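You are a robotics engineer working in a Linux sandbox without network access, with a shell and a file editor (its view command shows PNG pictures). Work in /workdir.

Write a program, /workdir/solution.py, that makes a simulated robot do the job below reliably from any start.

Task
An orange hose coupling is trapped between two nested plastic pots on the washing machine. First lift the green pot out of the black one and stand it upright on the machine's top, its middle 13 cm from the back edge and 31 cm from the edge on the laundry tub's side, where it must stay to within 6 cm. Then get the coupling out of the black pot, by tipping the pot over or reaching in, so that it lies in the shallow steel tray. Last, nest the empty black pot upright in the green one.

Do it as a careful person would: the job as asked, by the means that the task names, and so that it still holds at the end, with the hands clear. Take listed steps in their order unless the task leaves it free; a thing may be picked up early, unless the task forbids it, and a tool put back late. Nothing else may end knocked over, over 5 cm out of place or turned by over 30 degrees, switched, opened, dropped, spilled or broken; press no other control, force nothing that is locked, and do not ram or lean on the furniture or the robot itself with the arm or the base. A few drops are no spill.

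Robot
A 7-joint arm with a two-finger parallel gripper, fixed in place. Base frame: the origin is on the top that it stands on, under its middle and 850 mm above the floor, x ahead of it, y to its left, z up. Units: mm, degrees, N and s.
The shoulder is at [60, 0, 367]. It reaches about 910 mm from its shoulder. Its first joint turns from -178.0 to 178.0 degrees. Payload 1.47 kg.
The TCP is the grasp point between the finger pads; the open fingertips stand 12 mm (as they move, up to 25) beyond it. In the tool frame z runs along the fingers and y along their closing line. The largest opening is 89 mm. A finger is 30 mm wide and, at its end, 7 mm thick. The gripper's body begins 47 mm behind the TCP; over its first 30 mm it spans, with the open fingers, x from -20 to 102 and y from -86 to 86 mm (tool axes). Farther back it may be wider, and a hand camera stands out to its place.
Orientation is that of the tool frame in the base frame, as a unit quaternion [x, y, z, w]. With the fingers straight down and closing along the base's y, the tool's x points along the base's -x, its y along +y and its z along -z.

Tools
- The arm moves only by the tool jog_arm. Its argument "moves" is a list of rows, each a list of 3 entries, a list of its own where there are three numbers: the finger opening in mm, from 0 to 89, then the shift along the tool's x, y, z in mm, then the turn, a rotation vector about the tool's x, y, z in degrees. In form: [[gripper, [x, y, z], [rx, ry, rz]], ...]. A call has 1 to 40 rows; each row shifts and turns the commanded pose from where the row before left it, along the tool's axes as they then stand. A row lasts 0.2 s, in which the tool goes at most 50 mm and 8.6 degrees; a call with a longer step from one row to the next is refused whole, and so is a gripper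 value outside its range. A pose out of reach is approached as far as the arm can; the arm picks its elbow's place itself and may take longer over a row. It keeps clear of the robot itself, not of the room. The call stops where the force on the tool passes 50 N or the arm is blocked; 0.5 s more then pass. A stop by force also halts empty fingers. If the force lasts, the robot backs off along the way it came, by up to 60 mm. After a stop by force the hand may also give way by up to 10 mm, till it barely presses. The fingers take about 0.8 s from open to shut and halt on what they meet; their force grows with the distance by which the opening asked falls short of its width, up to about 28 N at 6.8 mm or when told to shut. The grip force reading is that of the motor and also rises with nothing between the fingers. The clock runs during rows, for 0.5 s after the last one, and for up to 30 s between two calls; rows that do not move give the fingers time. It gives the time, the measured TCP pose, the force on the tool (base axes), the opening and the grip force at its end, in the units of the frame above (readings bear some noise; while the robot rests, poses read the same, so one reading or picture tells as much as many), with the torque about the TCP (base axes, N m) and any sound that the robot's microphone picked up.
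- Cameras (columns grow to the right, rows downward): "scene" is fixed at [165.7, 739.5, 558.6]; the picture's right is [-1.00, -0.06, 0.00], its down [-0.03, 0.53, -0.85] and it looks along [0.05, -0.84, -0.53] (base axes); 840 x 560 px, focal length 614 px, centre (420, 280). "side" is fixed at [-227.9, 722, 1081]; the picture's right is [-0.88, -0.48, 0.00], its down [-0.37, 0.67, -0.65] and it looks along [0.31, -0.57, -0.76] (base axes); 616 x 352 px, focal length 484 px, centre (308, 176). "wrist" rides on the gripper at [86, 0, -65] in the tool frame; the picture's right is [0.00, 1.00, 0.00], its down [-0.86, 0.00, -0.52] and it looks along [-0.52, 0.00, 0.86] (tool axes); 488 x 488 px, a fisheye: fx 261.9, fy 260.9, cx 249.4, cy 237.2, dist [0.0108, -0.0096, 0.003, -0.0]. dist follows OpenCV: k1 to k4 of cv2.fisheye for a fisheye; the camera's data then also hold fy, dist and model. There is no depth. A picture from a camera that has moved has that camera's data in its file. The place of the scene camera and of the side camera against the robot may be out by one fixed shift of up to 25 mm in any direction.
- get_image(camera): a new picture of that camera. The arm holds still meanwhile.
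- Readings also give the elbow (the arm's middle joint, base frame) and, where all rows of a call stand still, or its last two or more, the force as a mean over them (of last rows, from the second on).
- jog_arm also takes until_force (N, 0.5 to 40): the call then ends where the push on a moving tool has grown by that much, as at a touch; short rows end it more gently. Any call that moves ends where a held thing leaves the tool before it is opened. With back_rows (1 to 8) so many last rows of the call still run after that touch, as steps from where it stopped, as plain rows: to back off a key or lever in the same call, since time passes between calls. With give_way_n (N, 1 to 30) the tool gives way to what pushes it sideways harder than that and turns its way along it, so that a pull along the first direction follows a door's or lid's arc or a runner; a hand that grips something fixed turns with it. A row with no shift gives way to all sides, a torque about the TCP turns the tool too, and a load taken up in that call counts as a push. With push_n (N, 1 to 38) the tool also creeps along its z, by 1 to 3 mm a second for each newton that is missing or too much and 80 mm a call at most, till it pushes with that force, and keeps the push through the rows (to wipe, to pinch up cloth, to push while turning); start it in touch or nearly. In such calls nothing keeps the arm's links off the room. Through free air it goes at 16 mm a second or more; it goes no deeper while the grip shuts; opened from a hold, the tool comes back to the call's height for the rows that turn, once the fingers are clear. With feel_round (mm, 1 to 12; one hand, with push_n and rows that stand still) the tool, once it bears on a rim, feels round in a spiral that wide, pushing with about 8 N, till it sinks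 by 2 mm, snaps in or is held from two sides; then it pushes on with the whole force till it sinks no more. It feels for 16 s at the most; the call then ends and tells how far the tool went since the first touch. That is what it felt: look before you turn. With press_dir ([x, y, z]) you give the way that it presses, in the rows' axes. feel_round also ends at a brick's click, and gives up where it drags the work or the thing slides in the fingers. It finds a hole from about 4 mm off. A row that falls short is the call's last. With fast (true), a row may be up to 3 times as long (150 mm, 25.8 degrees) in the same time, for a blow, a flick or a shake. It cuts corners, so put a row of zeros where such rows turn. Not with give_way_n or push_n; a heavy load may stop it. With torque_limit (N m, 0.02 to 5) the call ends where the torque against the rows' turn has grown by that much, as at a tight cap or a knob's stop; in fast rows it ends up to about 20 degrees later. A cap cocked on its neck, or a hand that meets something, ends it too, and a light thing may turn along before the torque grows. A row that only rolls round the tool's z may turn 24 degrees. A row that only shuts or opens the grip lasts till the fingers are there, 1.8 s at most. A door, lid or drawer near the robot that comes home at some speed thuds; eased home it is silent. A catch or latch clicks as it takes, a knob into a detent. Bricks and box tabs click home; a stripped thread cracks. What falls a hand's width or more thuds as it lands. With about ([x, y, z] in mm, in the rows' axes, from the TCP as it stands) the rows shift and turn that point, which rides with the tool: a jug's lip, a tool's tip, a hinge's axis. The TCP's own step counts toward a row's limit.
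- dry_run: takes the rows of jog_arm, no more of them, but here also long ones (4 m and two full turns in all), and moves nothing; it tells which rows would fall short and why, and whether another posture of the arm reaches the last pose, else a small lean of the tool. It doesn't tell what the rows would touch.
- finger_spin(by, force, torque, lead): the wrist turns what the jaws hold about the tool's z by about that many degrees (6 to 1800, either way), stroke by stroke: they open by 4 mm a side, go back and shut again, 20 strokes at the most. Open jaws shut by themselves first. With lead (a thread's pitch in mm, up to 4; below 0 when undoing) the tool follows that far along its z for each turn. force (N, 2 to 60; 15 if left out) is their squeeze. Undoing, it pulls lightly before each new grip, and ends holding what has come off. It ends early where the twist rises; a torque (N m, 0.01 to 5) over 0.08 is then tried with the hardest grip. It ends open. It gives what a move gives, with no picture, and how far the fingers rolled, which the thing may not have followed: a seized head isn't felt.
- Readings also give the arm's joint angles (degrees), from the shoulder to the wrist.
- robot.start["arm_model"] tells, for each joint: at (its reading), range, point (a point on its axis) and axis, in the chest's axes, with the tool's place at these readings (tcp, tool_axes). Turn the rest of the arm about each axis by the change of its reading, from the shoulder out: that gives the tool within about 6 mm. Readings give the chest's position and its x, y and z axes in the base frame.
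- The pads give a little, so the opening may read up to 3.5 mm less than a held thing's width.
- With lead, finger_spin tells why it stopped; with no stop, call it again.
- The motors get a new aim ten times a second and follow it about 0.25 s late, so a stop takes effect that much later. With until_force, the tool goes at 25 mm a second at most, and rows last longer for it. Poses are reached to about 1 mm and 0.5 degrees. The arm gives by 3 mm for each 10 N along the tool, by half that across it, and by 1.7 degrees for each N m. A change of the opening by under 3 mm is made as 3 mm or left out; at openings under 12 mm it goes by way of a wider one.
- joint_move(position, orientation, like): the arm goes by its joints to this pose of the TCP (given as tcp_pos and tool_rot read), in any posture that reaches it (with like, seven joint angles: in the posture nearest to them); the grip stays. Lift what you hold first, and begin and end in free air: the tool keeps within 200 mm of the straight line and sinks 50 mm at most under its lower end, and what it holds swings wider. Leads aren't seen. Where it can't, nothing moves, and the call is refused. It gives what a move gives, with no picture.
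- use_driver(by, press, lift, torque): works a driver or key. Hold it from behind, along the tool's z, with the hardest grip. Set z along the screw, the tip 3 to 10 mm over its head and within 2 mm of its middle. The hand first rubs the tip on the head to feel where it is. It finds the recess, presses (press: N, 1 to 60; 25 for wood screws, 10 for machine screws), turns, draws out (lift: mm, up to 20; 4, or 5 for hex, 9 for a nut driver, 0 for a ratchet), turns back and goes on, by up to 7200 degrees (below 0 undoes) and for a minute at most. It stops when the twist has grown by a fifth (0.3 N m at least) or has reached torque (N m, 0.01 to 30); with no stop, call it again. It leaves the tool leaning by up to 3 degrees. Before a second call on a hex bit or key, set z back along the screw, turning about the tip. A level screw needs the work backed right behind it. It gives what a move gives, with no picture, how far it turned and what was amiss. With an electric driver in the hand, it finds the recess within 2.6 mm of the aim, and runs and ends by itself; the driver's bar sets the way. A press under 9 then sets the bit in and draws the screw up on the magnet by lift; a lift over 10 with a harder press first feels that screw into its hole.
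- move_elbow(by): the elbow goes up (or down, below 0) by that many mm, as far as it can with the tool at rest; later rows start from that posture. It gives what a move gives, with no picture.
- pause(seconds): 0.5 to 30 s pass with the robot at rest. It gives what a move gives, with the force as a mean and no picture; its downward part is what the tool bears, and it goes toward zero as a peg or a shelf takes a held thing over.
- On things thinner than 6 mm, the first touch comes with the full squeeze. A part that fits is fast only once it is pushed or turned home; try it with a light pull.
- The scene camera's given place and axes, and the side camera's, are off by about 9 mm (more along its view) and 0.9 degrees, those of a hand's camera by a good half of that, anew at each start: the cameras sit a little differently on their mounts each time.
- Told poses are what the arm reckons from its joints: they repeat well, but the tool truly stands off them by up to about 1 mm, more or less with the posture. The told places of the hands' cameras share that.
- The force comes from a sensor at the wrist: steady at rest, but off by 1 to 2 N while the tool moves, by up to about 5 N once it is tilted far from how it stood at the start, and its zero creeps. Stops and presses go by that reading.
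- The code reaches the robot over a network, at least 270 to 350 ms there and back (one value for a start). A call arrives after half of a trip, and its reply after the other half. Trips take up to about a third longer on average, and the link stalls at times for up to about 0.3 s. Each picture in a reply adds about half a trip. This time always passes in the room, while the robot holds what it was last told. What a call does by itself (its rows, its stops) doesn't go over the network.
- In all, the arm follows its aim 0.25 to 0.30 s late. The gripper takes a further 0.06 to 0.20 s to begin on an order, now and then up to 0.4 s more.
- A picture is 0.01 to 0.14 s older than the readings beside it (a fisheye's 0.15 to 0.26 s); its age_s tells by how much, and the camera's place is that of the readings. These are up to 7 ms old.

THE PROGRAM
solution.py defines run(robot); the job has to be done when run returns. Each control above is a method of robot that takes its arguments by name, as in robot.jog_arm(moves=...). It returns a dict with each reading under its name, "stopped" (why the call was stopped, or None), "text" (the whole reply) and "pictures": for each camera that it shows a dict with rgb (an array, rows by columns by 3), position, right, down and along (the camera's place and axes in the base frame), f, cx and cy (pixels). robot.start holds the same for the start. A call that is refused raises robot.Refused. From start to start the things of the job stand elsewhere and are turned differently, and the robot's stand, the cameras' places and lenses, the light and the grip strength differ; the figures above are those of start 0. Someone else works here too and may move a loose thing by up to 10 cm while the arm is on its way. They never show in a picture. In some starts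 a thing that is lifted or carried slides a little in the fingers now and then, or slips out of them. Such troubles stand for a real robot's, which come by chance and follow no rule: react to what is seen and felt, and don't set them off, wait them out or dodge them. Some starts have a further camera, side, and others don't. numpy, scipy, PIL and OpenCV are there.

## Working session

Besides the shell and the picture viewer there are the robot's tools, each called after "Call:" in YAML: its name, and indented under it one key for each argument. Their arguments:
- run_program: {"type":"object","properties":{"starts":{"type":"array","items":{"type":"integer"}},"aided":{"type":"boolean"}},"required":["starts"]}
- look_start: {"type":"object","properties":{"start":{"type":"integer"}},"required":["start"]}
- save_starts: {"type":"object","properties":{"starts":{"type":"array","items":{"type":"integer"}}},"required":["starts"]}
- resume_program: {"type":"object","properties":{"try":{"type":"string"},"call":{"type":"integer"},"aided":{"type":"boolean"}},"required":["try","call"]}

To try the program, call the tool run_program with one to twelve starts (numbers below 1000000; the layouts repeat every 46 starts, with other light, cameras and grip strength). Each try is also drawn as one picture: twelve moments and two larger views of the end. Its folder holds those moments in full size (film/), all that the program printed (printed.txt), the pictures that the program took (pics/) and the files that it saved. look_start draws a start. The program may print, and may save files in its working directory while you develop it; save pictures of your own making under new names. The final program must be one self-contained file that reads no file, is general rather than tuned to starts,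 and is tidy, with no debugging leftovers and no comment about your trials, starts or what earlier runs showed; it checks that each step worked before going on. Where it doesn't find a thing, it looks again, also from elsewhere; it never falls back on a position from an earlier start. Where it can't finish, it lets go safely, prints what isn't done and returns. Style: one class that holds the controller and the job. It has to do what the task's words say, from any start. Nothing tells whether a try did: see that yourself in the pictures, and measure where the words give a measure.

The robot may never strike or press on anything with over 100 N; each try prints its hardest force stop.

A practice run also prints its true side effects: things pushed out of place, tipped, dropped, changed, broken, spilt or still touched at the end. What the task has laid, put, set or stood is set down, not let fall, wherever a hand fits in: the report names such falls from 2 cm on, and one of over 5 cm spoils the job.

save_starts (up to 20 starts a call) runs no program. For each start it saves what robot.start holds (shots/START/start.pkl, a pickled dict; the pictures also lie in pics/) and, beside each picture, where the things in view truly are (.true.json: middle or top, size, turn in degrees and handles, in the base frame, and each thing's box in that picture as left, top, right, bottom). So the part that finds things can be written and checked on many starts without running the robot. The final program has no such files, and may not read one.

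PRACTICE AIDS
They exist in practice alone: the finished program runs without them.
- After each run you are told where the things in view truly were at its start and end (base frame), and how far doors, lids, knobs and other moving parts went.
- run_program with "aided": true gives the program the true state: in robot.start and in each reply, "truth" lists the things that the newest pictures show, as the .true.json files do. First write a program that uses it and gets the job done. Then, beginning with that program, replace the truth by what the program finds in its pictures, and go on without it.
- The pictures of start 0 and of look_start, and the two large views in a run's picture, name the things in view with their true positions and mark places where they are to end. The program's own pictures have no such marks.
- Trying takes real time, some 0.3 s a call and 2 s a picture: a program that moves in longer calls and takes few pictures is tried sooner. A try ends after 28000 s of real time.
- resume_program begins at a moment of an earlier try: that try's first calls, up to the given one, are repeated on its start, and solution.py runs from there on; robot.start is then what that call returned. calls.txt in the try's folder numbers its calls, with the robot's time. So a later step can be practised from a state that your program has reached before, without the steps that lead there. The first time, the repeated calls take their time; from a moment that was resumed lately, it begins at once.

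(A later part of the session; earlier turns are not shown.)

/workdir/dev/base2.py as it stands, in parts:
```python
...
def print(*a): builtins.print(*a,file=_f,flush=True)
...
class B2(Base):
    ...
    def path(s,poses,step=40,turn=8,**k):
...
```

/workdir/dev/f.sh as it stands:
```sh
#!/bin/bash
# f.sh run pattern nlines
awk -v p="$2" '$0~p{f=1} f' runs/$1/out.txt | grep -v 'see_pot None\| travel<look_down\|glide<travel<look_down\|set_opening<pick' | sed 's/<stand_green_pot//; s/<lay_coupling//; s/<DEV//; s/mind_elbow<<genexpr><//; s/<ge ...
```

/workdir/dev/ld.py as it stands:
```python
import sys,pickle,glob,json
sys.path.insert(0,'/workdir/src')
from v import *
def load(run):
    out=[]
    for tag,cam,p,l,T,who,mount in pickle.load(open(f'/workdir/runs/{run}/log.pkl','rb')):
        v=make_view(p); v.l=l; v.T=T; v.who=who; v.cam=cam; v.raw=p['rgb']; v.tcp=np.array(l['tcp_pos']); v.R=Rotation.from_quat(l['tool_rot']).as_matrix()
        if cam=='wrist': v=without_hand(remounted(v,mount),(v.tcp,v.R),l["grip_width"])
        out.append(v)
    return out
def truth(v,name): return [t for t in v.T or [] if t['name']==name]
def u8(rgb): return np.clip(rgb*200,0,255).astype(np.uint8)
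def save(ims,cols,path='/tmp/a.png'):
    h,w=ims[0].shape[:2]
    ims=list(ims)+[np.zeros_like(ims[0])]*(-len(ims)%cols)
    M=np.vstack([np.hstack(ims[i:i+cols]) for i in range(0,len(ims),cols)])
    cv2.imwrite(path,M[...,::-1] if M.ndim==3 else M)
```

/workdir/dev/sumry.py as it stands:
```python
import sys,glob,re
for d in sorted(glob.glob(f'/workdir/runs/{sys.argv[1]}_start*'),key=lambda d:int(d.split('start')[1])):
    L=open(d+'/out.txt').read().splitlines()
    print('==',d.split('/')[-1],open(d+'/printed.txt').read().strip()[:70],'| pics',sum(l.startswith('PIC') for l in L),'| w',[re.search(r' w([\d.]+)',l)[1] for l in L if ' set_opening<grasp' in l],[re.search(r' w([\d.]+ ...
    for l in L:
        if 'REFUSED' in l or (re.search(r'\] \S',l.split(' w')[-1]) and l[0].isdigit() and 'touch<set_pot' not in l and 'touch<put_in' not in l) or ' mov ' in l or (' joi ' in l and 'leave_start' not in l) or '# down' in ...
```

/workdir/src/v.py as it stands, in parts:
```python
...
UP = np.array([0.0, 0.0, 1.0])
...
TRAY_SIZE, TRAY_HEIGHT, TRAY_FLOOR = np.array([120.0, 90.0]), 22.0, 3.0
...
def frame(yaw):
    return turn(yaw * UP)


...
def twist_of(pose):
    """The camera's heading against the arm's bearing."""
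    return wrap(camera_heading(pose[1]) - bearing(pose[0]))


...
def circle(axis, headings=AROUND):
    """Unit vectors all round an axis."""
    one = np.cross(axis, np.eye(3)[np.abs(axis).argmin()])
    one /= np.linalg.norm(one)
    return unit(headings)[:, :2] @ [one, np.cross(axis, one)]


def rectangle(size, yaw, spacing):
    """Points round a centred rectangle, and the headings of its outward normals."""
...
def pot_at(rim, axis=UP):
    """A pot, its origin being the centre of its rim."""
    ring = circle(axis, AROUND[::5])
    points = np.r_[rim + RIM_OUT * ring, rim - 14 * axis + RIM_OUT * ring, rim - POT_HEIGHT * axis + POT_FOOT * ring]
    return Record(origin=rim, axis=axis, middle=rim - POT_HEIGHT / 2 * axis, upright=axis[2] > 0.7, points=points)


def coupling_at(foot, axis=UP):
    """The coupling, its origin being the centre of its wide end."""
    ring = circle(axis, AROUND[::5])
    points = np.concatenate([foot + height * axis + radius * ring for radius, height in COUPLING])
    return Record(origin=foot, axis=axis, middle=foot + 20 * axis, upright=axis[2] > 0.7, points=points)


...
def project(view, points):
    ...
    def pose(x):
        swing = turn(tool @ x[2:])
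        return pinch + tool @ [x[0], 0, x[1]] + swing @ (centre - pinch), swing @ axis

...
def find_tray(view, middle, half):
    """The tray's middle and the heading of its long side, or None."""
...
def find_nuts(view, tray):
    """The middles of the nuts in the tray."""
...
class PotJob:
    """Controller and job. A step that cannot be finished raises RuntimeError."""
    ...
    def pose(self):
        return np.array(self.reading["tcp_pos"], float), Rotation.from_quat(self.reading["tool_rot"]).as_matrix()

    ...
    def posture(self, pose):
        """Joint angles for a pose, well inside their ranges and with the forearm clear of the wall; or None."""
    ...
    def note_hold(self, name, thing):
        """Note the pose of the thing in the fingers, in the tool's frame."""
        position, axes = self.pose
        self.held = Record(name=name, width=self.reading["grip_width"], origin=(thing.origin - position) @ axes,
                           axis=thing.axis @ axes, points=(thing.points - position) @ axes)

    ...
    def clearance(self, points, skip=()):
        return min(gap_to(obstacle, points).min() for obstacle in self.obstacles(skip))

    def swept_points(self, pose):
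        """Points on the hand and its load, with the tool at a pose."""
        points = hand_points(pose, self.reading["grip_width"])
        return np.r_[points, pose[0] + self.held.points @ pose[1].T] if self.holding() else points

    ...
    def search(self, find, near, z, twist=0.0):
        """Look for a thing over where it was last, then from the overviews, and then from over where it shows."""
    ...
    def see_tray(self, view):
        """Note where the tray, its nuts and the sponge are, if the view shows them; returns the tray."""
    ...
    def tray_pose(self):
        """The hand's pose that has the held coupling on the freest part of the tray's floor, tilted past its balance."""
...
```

Call:
run_program:
  starts: [0,1,15,19,22,23,24,25,26,27,28,29]
  aided: true

```text
start 0: the program ran to its end; ended at 261 s after 100 calls; force stops 0; side effects: none; picture: runs/019_start0/film.png
truly, at the start (base frame, mm): plastic pot middle [173.0, 252.0, 93.0], turned -135.0 degrees; washing machine top top [180.0, -67.0, 0.0], turned -135.0 degrees; parts tray middle [300.0, 110.0, 11.0], turned -135.0 degrees; plastic pot middle [172.0, 252.0, 41.0], turned -135.0 degrees; sponge middle [413.0, -3.0, 16.0]; tap spout middle [759.0, 273.0, 280.0], turned to 0.0 degrees (shut 0.0, open 60.0); hex nut middle [304.0, 108.0, 8.0], turned -115.0 degrees; hex nut middle [317.0, 142.0, 8.0], turned -135.0 degrees; hex nut middle [269.0, 94.0, 8.0], turned -95.0 degrees; cold tap middle [770.0, 173.0, 81.0], turned to 0.0 degrees (shut 0.0, open 85.0)
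truly, at the end (base frame, mm): plastic pot middle [278.0, -174.0, 41.0], turned 137.0 degrees; washing machine top top [180.0, -67.0, 0.0], turned -135.0 degrees; hose coupling middle [294.0, 83.0, 21.0], turned 137.0 degrees; parts tray middle [301.0, 110.0, 11.0], turned -135.0 degrees; plastic pot middle [278.0, -174.0, 66.0], turned 138.0 degrees; hex nut middle [270.0, 94.0, 8.0], turned -94.0 degrees; hex nut middle [318.0, 142.0, 8.0], turned -135.0 degrees; hex nut middle [305.0, 107.0, 8.0], turned -115.0 degrees
truly, parts that move: tap spout turns from 0 (shut) to 60 (open) degrees: 0 at the start, 0 to 0 on the way, 0 at the end; cold tap turns from 0 (shut) to 85 (open) degrees: 0 at the start, 0 to 0 on the way, 0 at the end; washing machine soap drawer slides from 0 (shut) to 200 (open) mm: 0 at the start, 0 to 0 on the way, 0 at the end; washing machine program dial turns from 0 (shut) to 315 (open) degrees: 0 at the start, 0 to 0 on the way, 0 at the end
Done: the coupling lies in the tray and the black pot is nested in the green one.

start 1: the program ran to its end; ended at 230 s after 91 calls; force stops 0; side effects: none; picture: runs/019_start1/film.png
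truly, at the start (base frame, mm): plastic pot middle [186.0, 228.0, 93.0], turned -135.0 degrees; washing machine top top [180.0, 4.0, 0.0], turned -135.0 degrees; parts tray middle [313.0, 87.0, 11.0], turned -135.0 degrees; plastic pot middle [186.0, 228.0, 41.0], turned -135.0 degrees; hex nut middle [283.0, 71.0, 8.0], turned -95.0 degrees; hex nut middle [317.0, 84.0, 8.0], turned -115.0 degrees; hex nut middle [331.0, 119.0, 8.0], turned -135.0 degrees; sponge middle [426.0, -26.0, 16.0]; washing machine program dial middle [-21.0, 212.0, -73.0], turned to 0.0 degrees (shut 0.0, open 315.0); washing machine soap drawer middle [172.0, 275.0, -80.0], slid to 0.0 (shut 0.0, open 200.0); hand towel middle [209.0, -272.0, 447.0], its own corners [[287.0, -186.0, 334.0], [123.0, -336.0, 339.0], [137.0, -352.0, 332.0], [294.0, -200.0, 338.0]], 6% lying open
truly, at the end (base frame, mm): plastic pot middle [272.0, -105.0, 41.0], turned 137.0 degrees; washing machine top top [180.0, 4.0, 0.0], turned -135.0 degrees; hose coupling middle [309.0, 60.0, 21.0], turned 135.0 degrees; parts tray middle [314.0, 86.0, 11.0], turned -135.0 degrees; plastic pot middle [272.0, -105.0, 66.0], turned 137.0 degrees; hex nut middle [283.0, 70.0, 8.0], turned -94.0 degrees; hex nut middle [332.0, 118.0, 8.0], turned -135.0 degrees; hex nut middle [318.0, 84.0, 8.0], turned -115.0 degrees
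truly, parts that move: washing machine program dial turns from 0 (shut) to 315 (open) degrees: 0 at the start, 0 to 0 on the way, 0 at the end; washing machine soap drawer slides from 0 (shut) to 200 (open) mm: 0 at the start, 0 to 0 on the way, 0 at the end
Done: the coupling lies in the tray and the black pot is nested in the green one.

start 15: the program ran to its end; ended at 339 s after 137 calls; force stops 0; side effects: none; picture: runs/019_start15/film.png
truly, at the start (base frame, mm): plastic pot middle [284.0, 30.0, 93.0], turned 180.0 degrees; washing machine top top [180.0, -125.0, 0.0], turned 180.0 degrees; parts tray middle [274.0, -160.0, 11.0], turned 180.0 degrees; plastic pot middle [284.0, 30.0, 41.0], turned 180.0 degrees
truly, at the end (base frame, mm): plastic pot middle [169.0, -259.0, 41.0], turned 105.0 degrees; washing machine top top [180.0, -125.0, 0.0], turned 180.0 degrees; hose coupling middle [253.0, -185.0, 20.0], turned 92.0 degrees; parts tray middle [274.0, -160.0, 11.0], turned -180.0 degrees; plastic pot middle [169.0, -259.0, 66.0], turned 105.0 degrees; hex nut middle [309.0, -150.0, 8.0], turned -180.0 degrees; hex nut middle [241.0, -150.0, 8.0], turned -140.0 degrees; hex nut middle [275.0, -165.0, 8.0], turned -160.0 degrees
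truly, parts that move: washing machine soap drawer slides from 0 (shut) to 200 (open) mm: 0 at the start, 0 to 0 on the way, 0 at the end; washing machine program dial turns from 0 (shut) to 315 (open) degrees: 0 at the start, 0 to 0 on the way, 0 at the end
Done: the coupling lies in the tray and the black pot is nested in the green one.

start 19: the program ran to its end; ended at 235 s after 92 calls; force stops 0; side effects: none; picture: runs/019_start19/film.png
truly, at the start (base frame, mm): plastic pot middle [206.0, 248.0, 93.0], turned -135.0 degrees; washing machine top top [216.0, 39.0, 0.0], turned -135.0 degrees; parts tray middle [333.0, 107.0, 11.0], turned -135.0 degrees; plastic pot middle [206.0, 248.0, 41.0], turned -135.0 degrees; hand towel middle [244.0, -236.0, 447.0], its own corners [[322.0, -151.0, 334.0], [159.0, -301.0, 339.0], [173.0, -316.0, 332.0], [330.0, -165.0, 338.0]], 6% lying open
truly, at the end (base frame, mm): plastic pot middle [311.0, -68.0, 41.0], turned 150.0 degrees; washing machine top top [216.0, 39.0, 0.0], turned -135.0 degrees; hose coupling middle [325.0, 138.0, 17.0], turned 152.0 degrees; parts tray middle [333.0, 107.0, 11.0], turned -135.0 degrees; plastic pot middle [310.0, -67.0, 66.0], turned 150.0 degrees; hex nut middle [303.0, 91.0, 8.0], turned -95.0 degrees; hex nut middle [351.0, 139.0, 8.0], turned -136.0 degrees; hex nut middle [337.0, 104.0, 8.0], turned -115.0 degrees
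truly, parts that move: washing machine soap drawer slides from 0 (shut) to 200 (open) mm: 0 at the start, 0 to 0 on the way, 0 at the end; washing machine program dial turns from 0 (shut) to 315 (open) degrees: 0 at the start, 0 to 0 on the way, 0 at the end
Done: the coupling lies in the tray and the black pot is nested in the green one.

start 22: the program ran to its end; ended at 289 s after 112 calls; force stops 0; side effects: none; picture: runs/019_start22/film.png
truly, at the start (base frame, mm): plastic pot middle [197.0, 239.0, 93.0], turned -135.0 degrees; washing machine top top [180.0, 4.0, 0.0], turned -135.0 degrees; parts tray middle [324.0, 98.0, 11.0], turned -135.0 degrees; plastic pot middle [197.0, 239.0, 41.0], turned -135.0 degrees
truly, at the end (base frame, mm): plastic pot middle [270.0, -107.0, 41.0], turned 140.0 degrees; washing machine top top [180.0, 4.0, 0.0], turned -135.0 degrees; hose coupling middle [325.0, 68.0, 19.0], turned 129.0 degrees; parts tray middle [327.0, 97.0, 11.0], turned -136.0 degrees; plastic pot middle [270.0, -107.0, 67.0], turned 142.0 degrees; hex nut middle [295.0, 83.0, 8.0], turned -96.0 degrees; hex nut middle [345.0, 129.0, 8.0], turned -136.0 degrees; hex nut middle [331.0, 95.0, 8.0], turned -116.0 degrees
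truly, parts that move: washing machine soap drawer slides from 0 (shut) to 200 (open) mm: 0 at the start, 0 to 0 on the way, 0 at the end; washing machine program dial turns from 0 (shut) to 315 (open) degrees: 0 at the start, 0 to 0 on the way, 0 at the end
Done: the coupling lies in the tray and the black pot is nested in the green one.

start 23: the program ran to its end; ended at 224 s after 89 calls; force stops 0; side effects: none; picture: runs/019_start23/film.png
truly, at the start (base frame, mm): plastic pot middle [240.0, 212.0, 93.0], turned -135.0 degrees; washing machine top top [251.0, 4.0, 0.0], turned -135.0 degrees; parts tray middle [368.0, 71.0, 11.0], turned -135.0 degrees; plastic pot middle [240.0, 212.0, 41.0], turned -135.0 degrees
truly, at the end (base frame, mm): plastic pot middle [340.0, -116.0, 41.0], turned 157.0 degrees; washing machine top top [251.0, 4.0, 0.0], turned -135.0 degrees; hose coupling middle [376.0, 42.0, 19.0], turned 134.0 degrees; parts tray middle [370.0, 70.0, 11.0], turned -135.0 degrees; plastic pot middle [340.0, -116.0, 65.0], turned 157.0 degrees; hex nut middle [339.0, 54.0, 8.0], turned -95.0 degrees; hex nut middle [388.0, 102.0, 8.0], turned -135.0 degrees; hex nut middle [374.0, 68.0, 8.0], turned -115.0 degrees
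truly, parts that move: washing machine soap drawer slides from 0 (shut) to 200 (open) mm: 0 at the start, 0 to 0 on the way, 0 at the end; washing machine program dial turns from 0 (shut) to 315 (open) degrees: 0 at the start, 0 to 0 on the way, 0 at the end
Done: the coupling lies in the tray and the black pot is nested in the green one.

start 24: the program ran to its end; ended at 237 s after 94 calls; force stops 0; side effects: none; picture: runs/019_start24/film.png
truly, at the start (base frame, mm): plastic pot middle [231.0, 203.0, 93.0], turned -135.0 degrees; washing machine top top [216.0, -32.0, 0.0], turned -135.0 degrees; parts tray middle [358.0, 62.0, 11.0], turned -135.0 degrees; plastic pot middle [231.0, 203.0, 41.0], turned -135.0 degrees
truly, at the end (base frame, mm): plastic pot middle [302.0, -145.0, 41.0], turned 149.0 degrees; washing machine top top [216.0, -32.0, 0.0], turned -135.0 degrees; hose coupling middle [368.0, 32.0, 17.0], turned 130.0 degrees; parts tray middle [359.0, 61.0, 11.0], turned -134.0 degrees; plastic pot middle [302.0, -145.0, 68.0], turned 144.0 degrees; hex nut middle [329.0, 44.0, 8.0], turned -94.0 degrees; hex nut middle [376.0, 93.0, 8.0], turned -134.0 degrees; hex nut middle [363.0, 58.0, 8.0], turned -114.0 degrees
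truly, parts that move: washing machine soap drawer slides from 0 (shut) to 200 (open) mm: 0 at the start, 0 to 0 on the way, 0 at the end; washing machine program dial turns from 0 (shut) to 315 (open) degrees: 0 at the start, 0 to 0 on the way, 0 at the end; washing machine power button slides from 0 (shut) to 2 (open) mm: -0 at the start, -0 to -0 on the way, -0 at the end; cold tap turns from 0 (shut) to 85 (open) degrees: 0 at the start, 0 to 0 on the way, 0 at the end
Done: the coupling lies in the tray and the black pot is nested in the green one.

start 25: the program ran to its end; ended at 236 s after 89 calls; force stops 0; side effects: none; picture: runs/019_start25/film.png
truly, at the start (base frame, mm): plastic pot middle [260.0, 302.0, 93.0], turned -135.0 degrees; washing machine top top [180.0, 4.0, 0.0], turned -135.0 degrees; parts tray middle [387.0, 161.0, 11.0], turned -135.0 degrees; plastic pot middle [260.0, 302.0, 41.0], turned -135.0 degrees; hex nut middle [391.0, 158.0, 8.0], turned -115.0 degrees; hex nut middle [356.0, 144.0, 8.0], turned -95.0 degrees; hex nut middle [404.0, 192.0, 8.0], turned -135.0 degrees; sponge middle [500.0, 47.0, 16.0]; tap spout middle [760.0, 344.0, 280.0], turned to 0.0 degrees (shut 0.0, open 60.0); hand towel middle [209.0, -272.0, 447.0], its own corners [[287.0, -186.0, 334.0], [123.0, -336.0, 339.0], [137.0, -352.0, 332.0], [294.0, -200.0, 338.0]], 6% lying open
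truly, at the end (base frame, mm): plastic pot middle [270.0, -103.0, 41.0], turned 140.0 degrees; washing machine top top [180.0, 4.0, 0.0], turned -135.0 degrees; hose coupling middle [388.0, 129.0, 19.0], turned 126.0 degrees; parts tray middle [389.0, 159.0, 11.0], turned -134.0 degrees; plastic pot middle [270.0, -103.0, 66.0], turned 140.0 degrees; hex nut middle [359.0, 143.0, 8.0], turned -95.0 degrees
truly, parts that move: tap spout turns from 0 (shut) to 60 (open) degrees: 0 at the start, 0 to 0 on the way, 0 at the end; washing machine soap drawer slides from 0 (shut) to 200 (open) mm: 0 at the start, 0 to 0 on the way, 0 at the end; washing machine program dial turns from 0 (shut) to 315 (open) degrees: 0 at the start, 0 to 0 on the way, 0 at the end; cold tap turns from 0 (shut) to 85 (open) degrees: 0 at the start, 0 to 0 on the way, 0 at the end
Done: the coupling lies in the tray and the black pot is nested in the green one.

start 26: the program ran to its end; ended at 221 s after 86 calls; force stops 0; side effects: none; picture: runs/019_start26/film.png
truly, at the start (base frame, mm): plastic pot middle [223.0, 195.0, 93.0], turned -135.0 degrees; washing machine top top [251.0, 4.0, 0.0], turned -135.0 degrees; parts tray middle [351.0, 54.0, 11.0], turned -135.0 degrees; plastic pot middle [223.0, 195.0, 41.0], turned -135.0 degrees; tap spout middle [830.0, 344.0, 280.0], turned to 0.0 degrees (shut 0.0, open 60.0); hex nut middle [368.0, 86.0, 8.0], turned -135.0 degrees; hex nut middle [355.0, 51.0, 8.0], turned -115.0 degrees; hex nut middle [320.0, 38.0, 8.0], turned -95.0 degrees
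truly, at the end (base frame, mm): plastic pot middle [340.0, -107.0, 41.0], turned 156.0 degrees; washing machine top top [251.0, 4.0, 0.0], turned -135.0 degrees; hose coupling middle [364.0, 28.0, 17.0], turned 129.0 degrees; parts tray middle [352.0, 53.0, 11.0], turned -135.0 degrees; plastic pot middle [340.0, -107.0, 67.0], turned 153.0 degrees; hex nut middle [369.0, 85.0, 8.0], turned -135.0 degrees; hex nut middle [321.0, 37.0, 8.0], turned -95.0 degrees
truly, parts that move: tap spout turns from 0 (shut) to 60 (open) degrees: 0 at the start, 0 to 0 on the way, 0 at the end; washing machine soap drawer slides from 0 (shut) to 200 (open) mm: 0 at the start, 0 to 0 on the way, 0 at the end; washing machine program dial turns from 0 (shut) to 315 (open) degrees: 0 at the start, 0 to 0 on the way, 0 at the end; washing machine power button slides from 0 (shut) to 2 (open) mm: -0 at the start, -0 to -0 on the way, -0 at the end; washing machine start button slides from 0 (shut) to 2 (open) mm: -0 at the start, -0 to -0 on the way, -0 at the end
Done: the coupling lies in the tray and the black pot is nested in the green one.

start 27: the program ran to its end; ended at 240 s after 89 calls; force stops 0; side effects: none; picture: runs/019_start27/film.png
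truly, at the start (base frame, mm): plastic pot middle [197.0, 298.0, 93.0], turned -135.0 degrees; washing machine top top [180.0, 4.0, 0.0], turned -135.0 degrees; parts tray middle [324.0, 157.0, 11.0], turned -135.0 degrees; plastic pot middle [197.0, 298.0, 41.0], turned -135.0 degrees; tap spout middle [759.0, 344.0, 280.0], turned to 0.0 degrees (shut 0.0, open 60.0); hex nut middle [341.0, 189.0, 8.0], turned -135.0 degrees; hex nut middle [328.0, 154.0, 8.0], turned -115.0 degrees
truly, at the end (base frame, mm): plastic pot middle [270.0, -107.0, 41.0], turned 132.0 degrees; washing machine top top [180.0, 4.0, 0.0], turned -135.0 degrees; hose coupling middle [318.0, 132.0, 22.0], turned 85.0 degrees; parts tray middle [325.0, 156.0, 11.0], turned -135.0 degrees; plastic pot middle [270.0, -107.0, 66.0], turned 132.0 degrees; hex nut middle [293.0, 141.0, 8.0], turned -95.0 degrees; hex nut middle [329.0, 154.0, 8.0], turned -115.0 degrees; hex nut middle [342.0, 188.0, 8.0], turned -135.0 degrees
truly, parts that move: tap spout turns from 0 (shut) to 60 (open) degrees: 0 at the start, 0 to 0 on the way, 0 at the end; washing machine soap drawer slides from 0 (shut) to 200 (open) mm: 0 at the start, 0 to 0 on the way, 0 at the end; washing machine program dial turns from 0 (shut) to 315 (open) degrees: 0 at the start, 0 to 0 on the way, 0 at the end; washing machine power button slides from 0 (shut) to 2 (open) mm: -0 at the start, -0 to -0 on the way, -0 at the end; cold tap turns from 0 (shut) to 85 (open) degrees: 0 at the start, 0 to 0 on the way, 0 at the end
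Done: the coupling lies in the tray and the black pot is nested in the green one.

start 28: the program ran to its end; ended at 227 s after 89 calls; force stops 0; side effects: none; picture: runs/019_start28/film.png
truly, at the start (base frame, mm): plastic pot middle [191.0, 233.0, 93.0], turned -135.0 degrees; washing machine top top [216.0, 39.0, 0.0], turned -135.0 degrees; parts tray middle [318.0, 92.0, 11.0], turned -135.0 degrees; plastic pot middle [191.0, 233.0, 41.0], turned -135.0 degrees
truly, at the end (base frame, mm): plastic pot middle [302.0, -74.0, 41.0], turned 150.0 degrees; washing machine top top [216.0, 39.0, 0.0], turned -135.0 degrees; hose coupling middle [311.0, 62.0, 20.0], turned 137.0 degrees; parts tray middle [319.0, 91.0, 11.0], turned -135.0 degrees; plastic pot middle [302.0, -74.0, 66.0], turned 149.0 degrees; hex nut middle [288.0, 75.0, 8.0], turned -94.0 degrees; hex nut middle [336.0, 123.0, 8.0], turned -135.0 degrees
truly, parts that move: washing machine soap drawer slides from 0 (shut) to 200 (open) mm: 0 at the start, 0 to 0 on the way, 0 at the end; washing machine program dial turns from 0 (shut) to 315 (open) degrees: 0 at the start, 0 to 0 on the way, 0 at the end; washing machine start button slides from 0 (shut) to 2 (open) mm: -0 at the start, -0 to -0 on the way, -0 at the end
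Done: the coupling lies in the tray and the black pot is nested in the green one.

start 29: the program ran to its end; ended at 228 s after 88 calls; force stops 0; side effects: none; picture: runs/019_start29/film.png
truly, at the start (base frame, mm): plastic pot middle [216.0, 187.0, 93.0], turned -135.0 degrees; washing machine top top [251.0, 4.0, 0.0], turned -135.0 degrees; parts tray middle [343.0, 46.0, 11.0], turned -135.0 degrees; plastic pot middle [216.0, 187.0, 41.0], turned -135.0 degrees; hex nut middle [361.0, 78.0, 8.0], turned -135.0 degrees; hand towel middle [280.0, -272.0, 447.0], its own corners [[357.0, -186.0, 334.0], [194.0, -336.0, 339.0], [208.0, -351.0, 332.0], [365.0, -200.0, 338.0]], 6% lying open; hex nut middle [347.0, 43.0, 8.0], turned -115.0 degrees; hex nut middle [313.0, 30.0, 8.0], turned -95.0 degrees; sponge middle [456.0, -67.0, 16.0]
truly, at the end (base frame, mm): plastic pot middle [344.0, -108.0, 41.0], turned 163.0 degrees; washing machine top top [251.0, 4.0, 0.0], turned -135.0 degrees; hose coupling middle [350.0, 13.0, 19.0], turned 130.0 degrees; parts tray middle [345.0, 46.0, 11.0], turned -135.0 degrees; plastic pot middle [344.0, -108.0, 68.0], turned 169.0 degrees; hex nut middle [362.0, 77.0, 8.0], turned -135.0 degrees; hex nut middle [314.0, 29.0, 8.0], turned -95.0 degrees; hex nut middle [349.0, 43.0, 8.0], turned -115.0 degrees
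truly, parts that move: washing machine soap drawer slides from 0 (shut) to 200 (open) mm: 0 at the start, 0 to 0 on the way, 0 at the end; washing machine program dial turns from 0 (shut) to 315 (open) degrees: 0 at the start, 0 to 0 on the way, 0 at the end
Done: the coupling lies in the tray and the black pot is nested in the green one.
```

```bash
cd /workdir && rm -rf src_019 && cp -r src src_019 && python dev/sumry.py 019 2>&1 | cut -c1-220; grep -h "# down" runs/019_start*/out.txt
```

```text
== 019_start0 Done: the coupling lies in the tray and the black pot is nested in the | pics 22 | w [] ['9.6', '27.6', '27.6', '9.2']
      # down [ 0.4 -0.8 14.4] [40. 30. 48.]
== 019_start1 Done: the coupling lies in the tray and the black pot is nested in the | pics 20 | w [] ['9.2', '26.8', '9.2']
== 019_start15 Done: the coupling lies in the tray and the black pot is nested in the | pics 28 | w [] ['7.5', '25.2', '6.8']
    5 mov mind_elbow<<genexpr><glide<leave_start [378,15,438] F[0,0,0] w88.8 [4,-31,-1,127,-1,84,-115] 
    141 jog <genexpr><glide<travel<look_down_on [303,-76,96] F[0,0,1] w0.0 [-49,-4,36,172,13,12,80] stopped in row 12: the held thing left the tool; the command
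    172 jog <genexpr><glide<travel<look_down_on [303,-74,99] F[0,0,0] w0.0 [-50,-6,38,172,16,13,54] stopped in row 5: the held thing left the tool; the commande
    285 mov mind_elbow<<genexpr><glide<travel [204,-179,201] F[0,0,0] w7.2 [-29,-46,-26,174,-28,50,-16] 
    289 mov mind_elbow<<genexpr><glide<travel [95,-226,200] F[0,0,0] w7.2 [-26,-70,-61,168,-58,76,-15] 
    295 mov mind_elbow<<genexpr><glide<travel [160,-241,199] F[0,0,0] w6.8 [-44,-34,-22,168,-27,45,6] 
    320 mov mind_elbow<<genexpr><glide<travel [97,-226,177] F[0,0,0] w30.0 [-28,-64,-65,170,-62,68,-15] 
    REFUSED joint_move swing_to<travel<look_down_on<search it found no way there; nothing moved
    337 mov mind_elbow<<genexpr><glide<travel [278,-110,324] F[0,0,0] w30.0 [-18,-48,-7,155,-6,73,-30] 
== 019_start19 Done: the coupling lies in the tray and the black pot is nested in the | pics 20 | w [] ['9.2', '26.7', '9.2']
    6 mov mind_elbow<<genexpr><glide<leave_start [310,64,440] F[0,0,0] w88.8 [-73,-75,37,129,40,116,51] 
    11 mov mind_elbow<<genexpr><glide<leave_start [261,156,425] F[0,0,0] w88.8 [-66,-89,34,130,46,128,-17] 
    16 mov mind_elbow<<genexpr><glide<leave_start [180,219,411] F[1,0,0] w88.8 [-62,-102,27,130,48,144,-87] 
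== 019_start22 Done: the coupling lies in the tray and the black pot is nested in the | pics 25 | w [] ['8.9', '26.7', '7.9']
    120 jog take<pick_coupling<lay_coupling [198,238,76] F[0,0,3] w0.0 [46,6,11,167,-9,7,6] stopped in row 3: the held thing left the tool; the commande
    149 jog rise_to<travel<look_down_on<search [198,238,159] F[0,0,0] w0.0 [43,-19,20,167,12,31,-9] stopped in row 4: the held thing left the tool; the commande
== 019_start23 Done: the coupling lies in the tray and the black pot is nested in the | pics 20 | w [] ['3.6', '24.5', '3.1']
== 019_start24 Done: the coupling lies in the tray and the black pot is nested in the | pics 20 | w [] ['4.8', '19.2', '6.8']
== 019_start25 Done: the coupling lies in the tray and the black pot is nested in the | pics 20 | w [] ['8.9', '24.7', '8.9']
== 019_start26 Done: the coupling lies in the tray and the black pot is nested in the | pics 20 | w [] ['5.2', '23.2', '6.9']
== 019_start27 Done: the coupling lies in the tray and the black pot is nested in the | pics 20 | w [] ['9.6', '25.7', '9.6']
== 019_start28 Done: the coupling lies in the tray and the black pot is nested in the | pics 20 | w [] ['8.4', '26.8', '8.8']
== 019_start29 Done: the coupling lies in the tray and the black pot is nested in the | pics 20 | w [] ['5.6', '25.2', '8.0']
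  # down [ 0.4 -0.8 14.4] [40. 30. 48.]
  # down [ 0.3 -0.5 -1.1] [-11. -20.  48.]
  # down [ 0.5  0.5 -1.2] [ -7. -19.  48.]
  # down [-0.5 -0.7 -1.4] [ -5. -21.  48.]
  # down [ 0.8  0.6 -0.5] [23. 27. 49.]
  # down [ 0.1 -0.5  0.6] [ -8. -28.  49.]
  # down [ 0.   0.4 -1.3] [ -4. -26.  49.]
  # down [-0.4  0.7 -1.6] [  5. -27.  54.]
  # down [ 0.1 -0.3 -1.3] [ -2. -26.  49.]
  # down [ 0.3  0.2 -2. ] [ -1. -26.  50.]
  # down [ 1.  -0.1 -1.6] [ -0. -26.  50.]
  # down [-0.7  0.4 -1.2] [ -8. -20.  47.]
  # down [ 0.  -0.3 -1.1] [ -1. -25.  49.]
```

View /workdir/runs/019_start15/film.png

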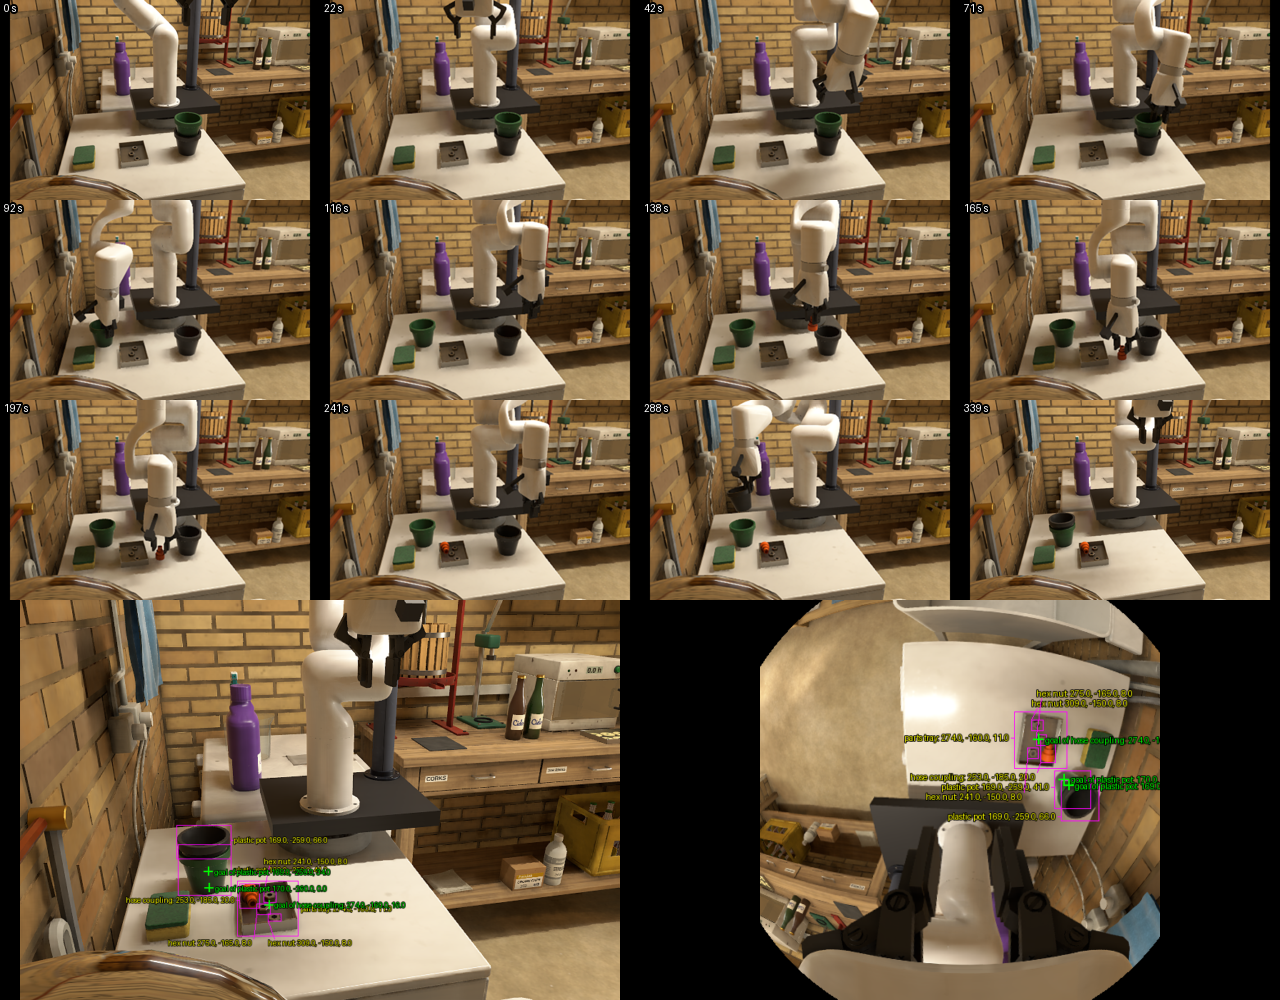

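```bash
cd /workdir && dev/f.sh 019_start0 "take<pick_coupling" 28 170; echo; dev/f.sh 019_start15 "take<pick_coupling" 34 150
```

```text
126 jog touch<take<pick_coupling [174,253,59] F[0,0,0] w33.6 [57,12,4,166,-15,3,11] 
128 jog set_opening<take<pick_coupling [174,253,58] F[0,0,0] w27.6 [57,12,4,166,-15,3,11] 
129 jog take<pick_coupling [174,252,73] F[0,0,0] w27.6 [52,7,11,167,-11,6,7] 
131 jog rise_to<travel<look_down_on<search [173,252,153] F[0,0,0] w27.6 [51,-17,17,167,10,29,-6] 
PIC11 look_down_on<search<put_in_tray [(plas,[278,-175,41],0),(hose,[250,173,83],0),(part,[300,110,11],0),(plas,[173,252,41],0)]
147 jog travel<put_in_tray [307,162,88] F[0,0,0] w27.6 [16,40,23,115,-18,83,143] 
PIC12 put_in_tray [(plas,[278,-175,41],0),(hose,[290,147,70],53),(part,[300,110,11],0),(plas,[173,252,41],0)]
149 jog put_in_tray [307,162,74] F[0,0,0] w27.6 [17,42,22,114,-19,81,143] 
151 jog touch<put_in_tray [306,162,63] F[0,0,0] w27.6 [17,44,22,114,-19,80,143] STOP 7: touch
  # down [ 0.4 -0.8 14.4] [40. 30. 48.]
153 jog rise_to<travel<look_down_on<search [306,162,93] F[0,0,0] w27.6 [17,39,22,116,-18,83,142] 
PIC13 look_down_on<search<put_in_tray [(plas,[278,-175,41],0),(hose,[248,175,85],1),(part,[300,110,11],0),(plas,[173,252,41],0)]
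165 jog travel<put_in_tray [308,91,90] F[0,0,0] w27.6 [3,36,23,123,-18,79,142] 
PIC14 put_in_tray [(plas,[278,-175,41],0),(hose,[288,79,72],54),(part,[300,110,11],0),(plas,[173,252,41],0)]
167 jog put_in_tray [308,91,77] F[0,0,0] w27.6 [4,38,22,122,-19,77,143] 
171 jog touch<put_in_tray [308,90,47] F[0,0,0] w27.6 [5,43,20,121,-20,74,144] STOP 15: touch
  # down [ 0.3 -0.5 -1.1] [-11. -20.  48.]
172 jog set_opening<release<put_in_tray [307,90,47] F[-1,1,3] w36.0 [5,43,20,121,-20,74,144] 
174 jog release<put_in_tray [327,105,96] F[0,0,-1] w36.0 [5,38,22,118,-17,82,142] 
175 jog rise_to<travel<look_down_on<search [328,104,135] F[0,0,0] w36.0 [5,32,23,119,-15,86,140] 
PIC15 look_down_on [(plas,[278,-175,41],0),(hose,[294,83,21],81),(part,[301,110,11],0),(plas,[173,252,41],0)]
  # see_coupling tray [293.9,84.9,16.6] up=False 0.4
PIC16 look_down_on<search<seek_pot<nest_black_pot [(plas,[278,-175,41],0),(hose,[294,83,21],81),(part,[301,110,11],0),(plas,[173,252,41],0)]
  # see_pot black [172.6,252.6,81.3]
193 jog travel<pick_pot [112,263,145] F[0,0,0] w36.0 [53,-15,32,166,6,32,37] 
195 jog travel<pick_pot [124,275,139] F[0,0,0] w36.0 [51,-11,33,164,-9,29,25] 
PIC17 pick_pot<nest_black_pot [(plas,[278,-175,41],0),(hose,[294,83,21],81),(part,[301,110,11],0),(plas,[173,252,41],0)]
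  # see_pot black [172.3,252.5,80.7]

128 jog touch<take<pick_coupling [283,32,60] F[0,0,1] w33.5 [5,7,-4,175,-19,-2,12] 
130 jog set_opening<take<pick_coupling [283,32,60] F[0,0,1] w26.0 [6,7,-4,175,-18,-2,12] 
132 jog take<pick_coupling [283,32,75] F[0,0,0] w26.0 [-8,0,16,177,0,3,0] 
133 jog rise_to<travel<look_down_on<search [282,31,157] F[0,0,0] w26.0 [-5,-32,19,177,18,35,-12] 
PIC11 look_down_on<search<put_in_tray [(plas,[171,-258,41],0),(hose,[306,-65,23],0),(part,[274,-160,11],0),(plas,[284,31,41],0)]
146 jog rise_to<travel<look_down_on<search [303,-76,135] F[0,0,1] w0.0 [-42,-18,32,172,23,26,74] 
PIC12 look_down_on [(plas,[171,-258,41],0),(hose,[306,-65,23],0),(part,[274,-160,11],0),(plas,[284,31,41],0)]
  # see_pot black [283.0,32.1,82.6]
  # see_coupling top [304.8,-63.0,22.5] up=True 0.5
156 jog set_opening [305,4,150] F[0,0,0] w34.1 [-27,-26,36,172,29,33,74] 
158 jog travel<pick_coupling [307,-36,140] F[0,0,0] w34.1 [-28,-20,26,172,20,28,42] 
160 jog travel<pick_coupling [305,-63,135] F[0,0,0] w34.1 [-30,-17,20,172,14,24,21] 
PIC13 pick_coupling [(plas,[171,-258,41],0),(hose,[306,-65,23],0),(part,[274,-160,11],0),(plas,[284,31,41],0)]
  # see_coupling top [302.9,-61.6,22.5] up=True 0.3
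165 jog touch<take<pick_coupling [305,-63,55] F[0,0,0] w34.1 [-20,11,-2,169,-30,-1,51] 
167 jog set_opening<take<pick_coupling [305,-63,55] F[0,0,0] w25.6 [-22,11,0,169,-29,0,51] 
169 jog take<pick_coupling [304,-63,69] F[0,0,0] w25.6 [-33,6,12,171,-21,4,44] 
170 jog rise_to<travel<look_down_on<search [305,-63,89] F[0,0,0] w25.6 [-40,-2,27,172,4,9,27] 
PIC14 look_down_on<search<put_in_tray [(plas,[171,-258,41],0),(hose,[305,-72,23],0),(part,[274,-160,11],0),(plas,[284,31,41],0)]
177 jog rise_to<travel<look_down_on<search [302,-74,135] F[0,0,0] w0.0 [-43,-19,33,172,24,26,49] 
PIC15 look_down_on [(plas,[171,-258,41],0),(hose,[305,-72,23],0),(part,[274,-160,11],0),(plas,[284,31,41],0)]
  # see_pot black [283.1,31.9,82.8]
  # see_coupling top [304.1,-70.3,22.5] up=True 0.4
187 jog set_opening [306,6,150] F[0,0,0] w34.1 [-31,-28,42,172,34,34,70] 
189 jog travel<pick_coupling [308,-38,141] F[0,0,1] w34.1 [-32,-21,30,172,23,28,33] 
192 jog travel<pick_coupling [304,-71,135] F[0,0,0] w34.1 [-33,-17,21,172,15,25,5] 
PIC16 pick_coupling [(plas,[171,-258,41],0),(hose,[305,-72,23],0),(part,[274,-160,11],0),(plas,[284,31,41],0)]
  # see_coupling top [301.6,-68.7,22.5] up=True 0.3
197 jog touch<take<pick_coupling [303,-70,54] F[0,0,0] w34.1 [-27,12,0,168,-35,0,40] 
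199 jog set_opening<take<pick_coupling [303,-70,54] F[0,0,0] w25.6 [-27,12,1,168,-35,0,40] 
200 jog take<pick_coupling [304,-70,69] F[0,0,0] w25.6 [-40,6,17,170,-25,4,32] 
202 jog rise_to<travel<look_down_on<search [304,-70,76] F[0,0,0] w25.6 [-46,4,26,171,-14,6,25] 
PIC17 look_down_on<search<put_in_tray [(plas,[171,-258,41],0),(hose,[301,-87,84],0),(part,[274,-160,11],0),(plas,[284,31,41],0)]
214 jog travel<put_in_tray [268,-178,90] F[0,0,0] w25.6 [-60,39,33,124,-34,82,142] 
```

```bash
cd /workdir && cat > dev/t_s0.py <<'EOF'
import sys; sys.path.insert(0,'dev')
from ld import *
V=load('019_start0')
ims=[]
for i in (11,12,13):
    v=V[i]; tr=find_tray(v,np.array([180,-67,0.]),320)
    im=u8(v.rgb).copy()
    if tr:
        n=find_nuts(v,tr); print(i,tr.middle,tr.yaw,np.round(n))
        for p in project(v,tr.middle+rectangle(TRAY_SIZE,tr.yaw,5)[0]+22*UP): cv2.circle(im,tuple(int(x) for x in p),1,(255,0,0),-1)
        for q in n: cv2.circle(im,tuple(int(x) for x in project(v,q+13*UP)),3,(0,255,0),-1)
    ims.append(im)
save(ims,3)
EOF
python dev/t_s0.py
```

```text
11 [300. 112.   0.] 46.0 [[306. 109.   0.]
 [270.  95.   0.]
 [319. 143.   0.]
 [272. 122.   0.]]
12 [304.5 111.    0. ] 44.0 [[270.  97.   0.]
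 [304. 109.   0.]
 [318. 144.   0.]]
13 [300. 112.   0.] 46.0 [[305. 108.   0.]
 [269.  96.   0.]
 [319. 143.   0.]
 [271. 123.   0.]]
```

View /tmp/a.png

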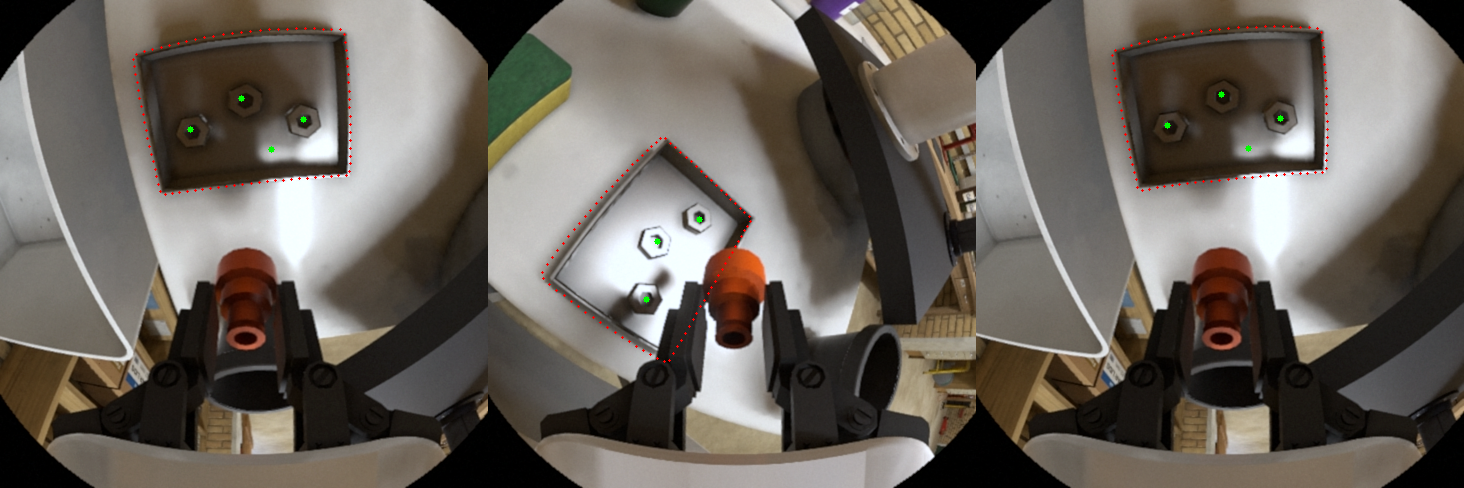

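```bash
cd /workdir && cat > dev/t_tp.py <<'EOF'
import sys,pickle; sys.path.insert(0,'dev')
from ld import *
import v as M
def mk(run,s):
    st=pickle.load(open(f'shots/{s}/start.pkl','rb'))
    V=load(run); v=[x for x in V if 'put_in_tray' in x.who][0]
    job=PotJob(Record(start=st)); job.reading=dict(v.l); job.aim=job.pose
    import re
    m=re.search(r"top \('\[([-\d.]+),([-\d.]+),0.0\]', ([-\d.]+)",open(f'runs/{run}/out.txt').read())
    job.top=Record(middle=np.array([float(m[1]),float(m[2]),0]),yaw=float(m[3]),axes=frame(float(m[3])))
    P=truth(v,'plastic pot'); job.pots={'green':pot_at(np.r_[P[0]['centre'][:2],81.5]),'black':pot_at(np.r_[P[-1]['centre'][:2],81.5])}
    job.see_tray(v)
    job.reading['grip_width']=26.
    job.note_hold('coupling',coupling_at(job.pose[0]-55*UP))
    return job
if __name__=='__main__':
  for s in map(int,sys.argv[1:]):
    job=mk(f'019_start{s}',s)
    def ch(options,skip=(),wanted=15):
        for c,p in sorted(options,key=first)[:12]:
            j=job.posture(p)
            print(round(c,1),((p[0]-job.tray.middle)@frame(job.tray.yaw)).round(),'room',round(job.clearance(job.swept_points(p),skip)),'tw',round(twist_of(p)),None if j is None else j.round())
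    job.choose=ch; print(s); job.tray_pose()
EOF
python dev/t_tp.py 0 25
```

```text
0
-0.7 [  4. -26.  48.] room -3 tw 57 None
-0.0 [  4. -27.  48.] room 25 tw 63 None
0.6 [  4. -29.  48.] room 50 tw 69 None
1.7 [-42. -24.  48.] room -24 tw 55 None
2.7 [-45. -19.  48.] room -52 tw 48 None
2.8 [42. 30. 48.] room 80 tw -136 [ 38.  44.   0. 113.  -6.  76. 132.]
3.3 [ -8. -20.  48.] room 118 tw -129 [ 28.  40.   0. 122. -10.  71. 131.]
3.5 [42. 31. 48.] room 74 tw -131 [ 41.  43.   0. 114.  -9.  75. 131.]
3.6 [ -9. -21.  48.] room 124 tw -135 [ 26.  40.   0. 121.  -7.  72. 132.]
4.2 [42. 33. 48.] room 69 tw -125 [ 43.  43.   0. 116. -12.  74. 129.]
12.5 [-49.   6.  48.] room 0 tw -23 None
13.1 [-47.   6.  48.] room 1 tw -29 None
25
-0.4 [  3. -26.  48.] room 64 tw 53 None
-0.0 [  4. -28.  48.] room 69 tw 60 None
0.5 [  4. -29.  48.] room 68 tw 66 None
1.7 [  4. -24.  48.] room 47 tw 47 None
3.0 [-46. -21.  48.] room -3 tw 44 None
3.3 [ -8. -21.  48.] room 109 tw -139 [ 26.  52.   0.  96.  -5.  85. 131.]
4.0 [41. 30. 48.] room 82 tw -136 [ 36.  57.   0.  86.  -7.  90. 130.]
4.6 [ -4. -22.  48.] room 119 tw -133 [ 28.  52.   0.  95.  -9.  85. 129.]
4.7 [40. 32. 48.] room 76 tw -130 [ 39.  56.   0.  88. -10.  89. 128.]
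5.2 [42. 35. 48.] room 69 tw -125 [ 41.  55.   0.  89. -13.  87. 126.]
12.7 [-20.   6.  48.] room 5 tw -46 [ 52.  33.   0. 139. -71.  55. 125.]
13.0 [-19.   6.  48.] room 5 tw -52 [ 52.  34.   0. 136. -65.  57. 124.]
```

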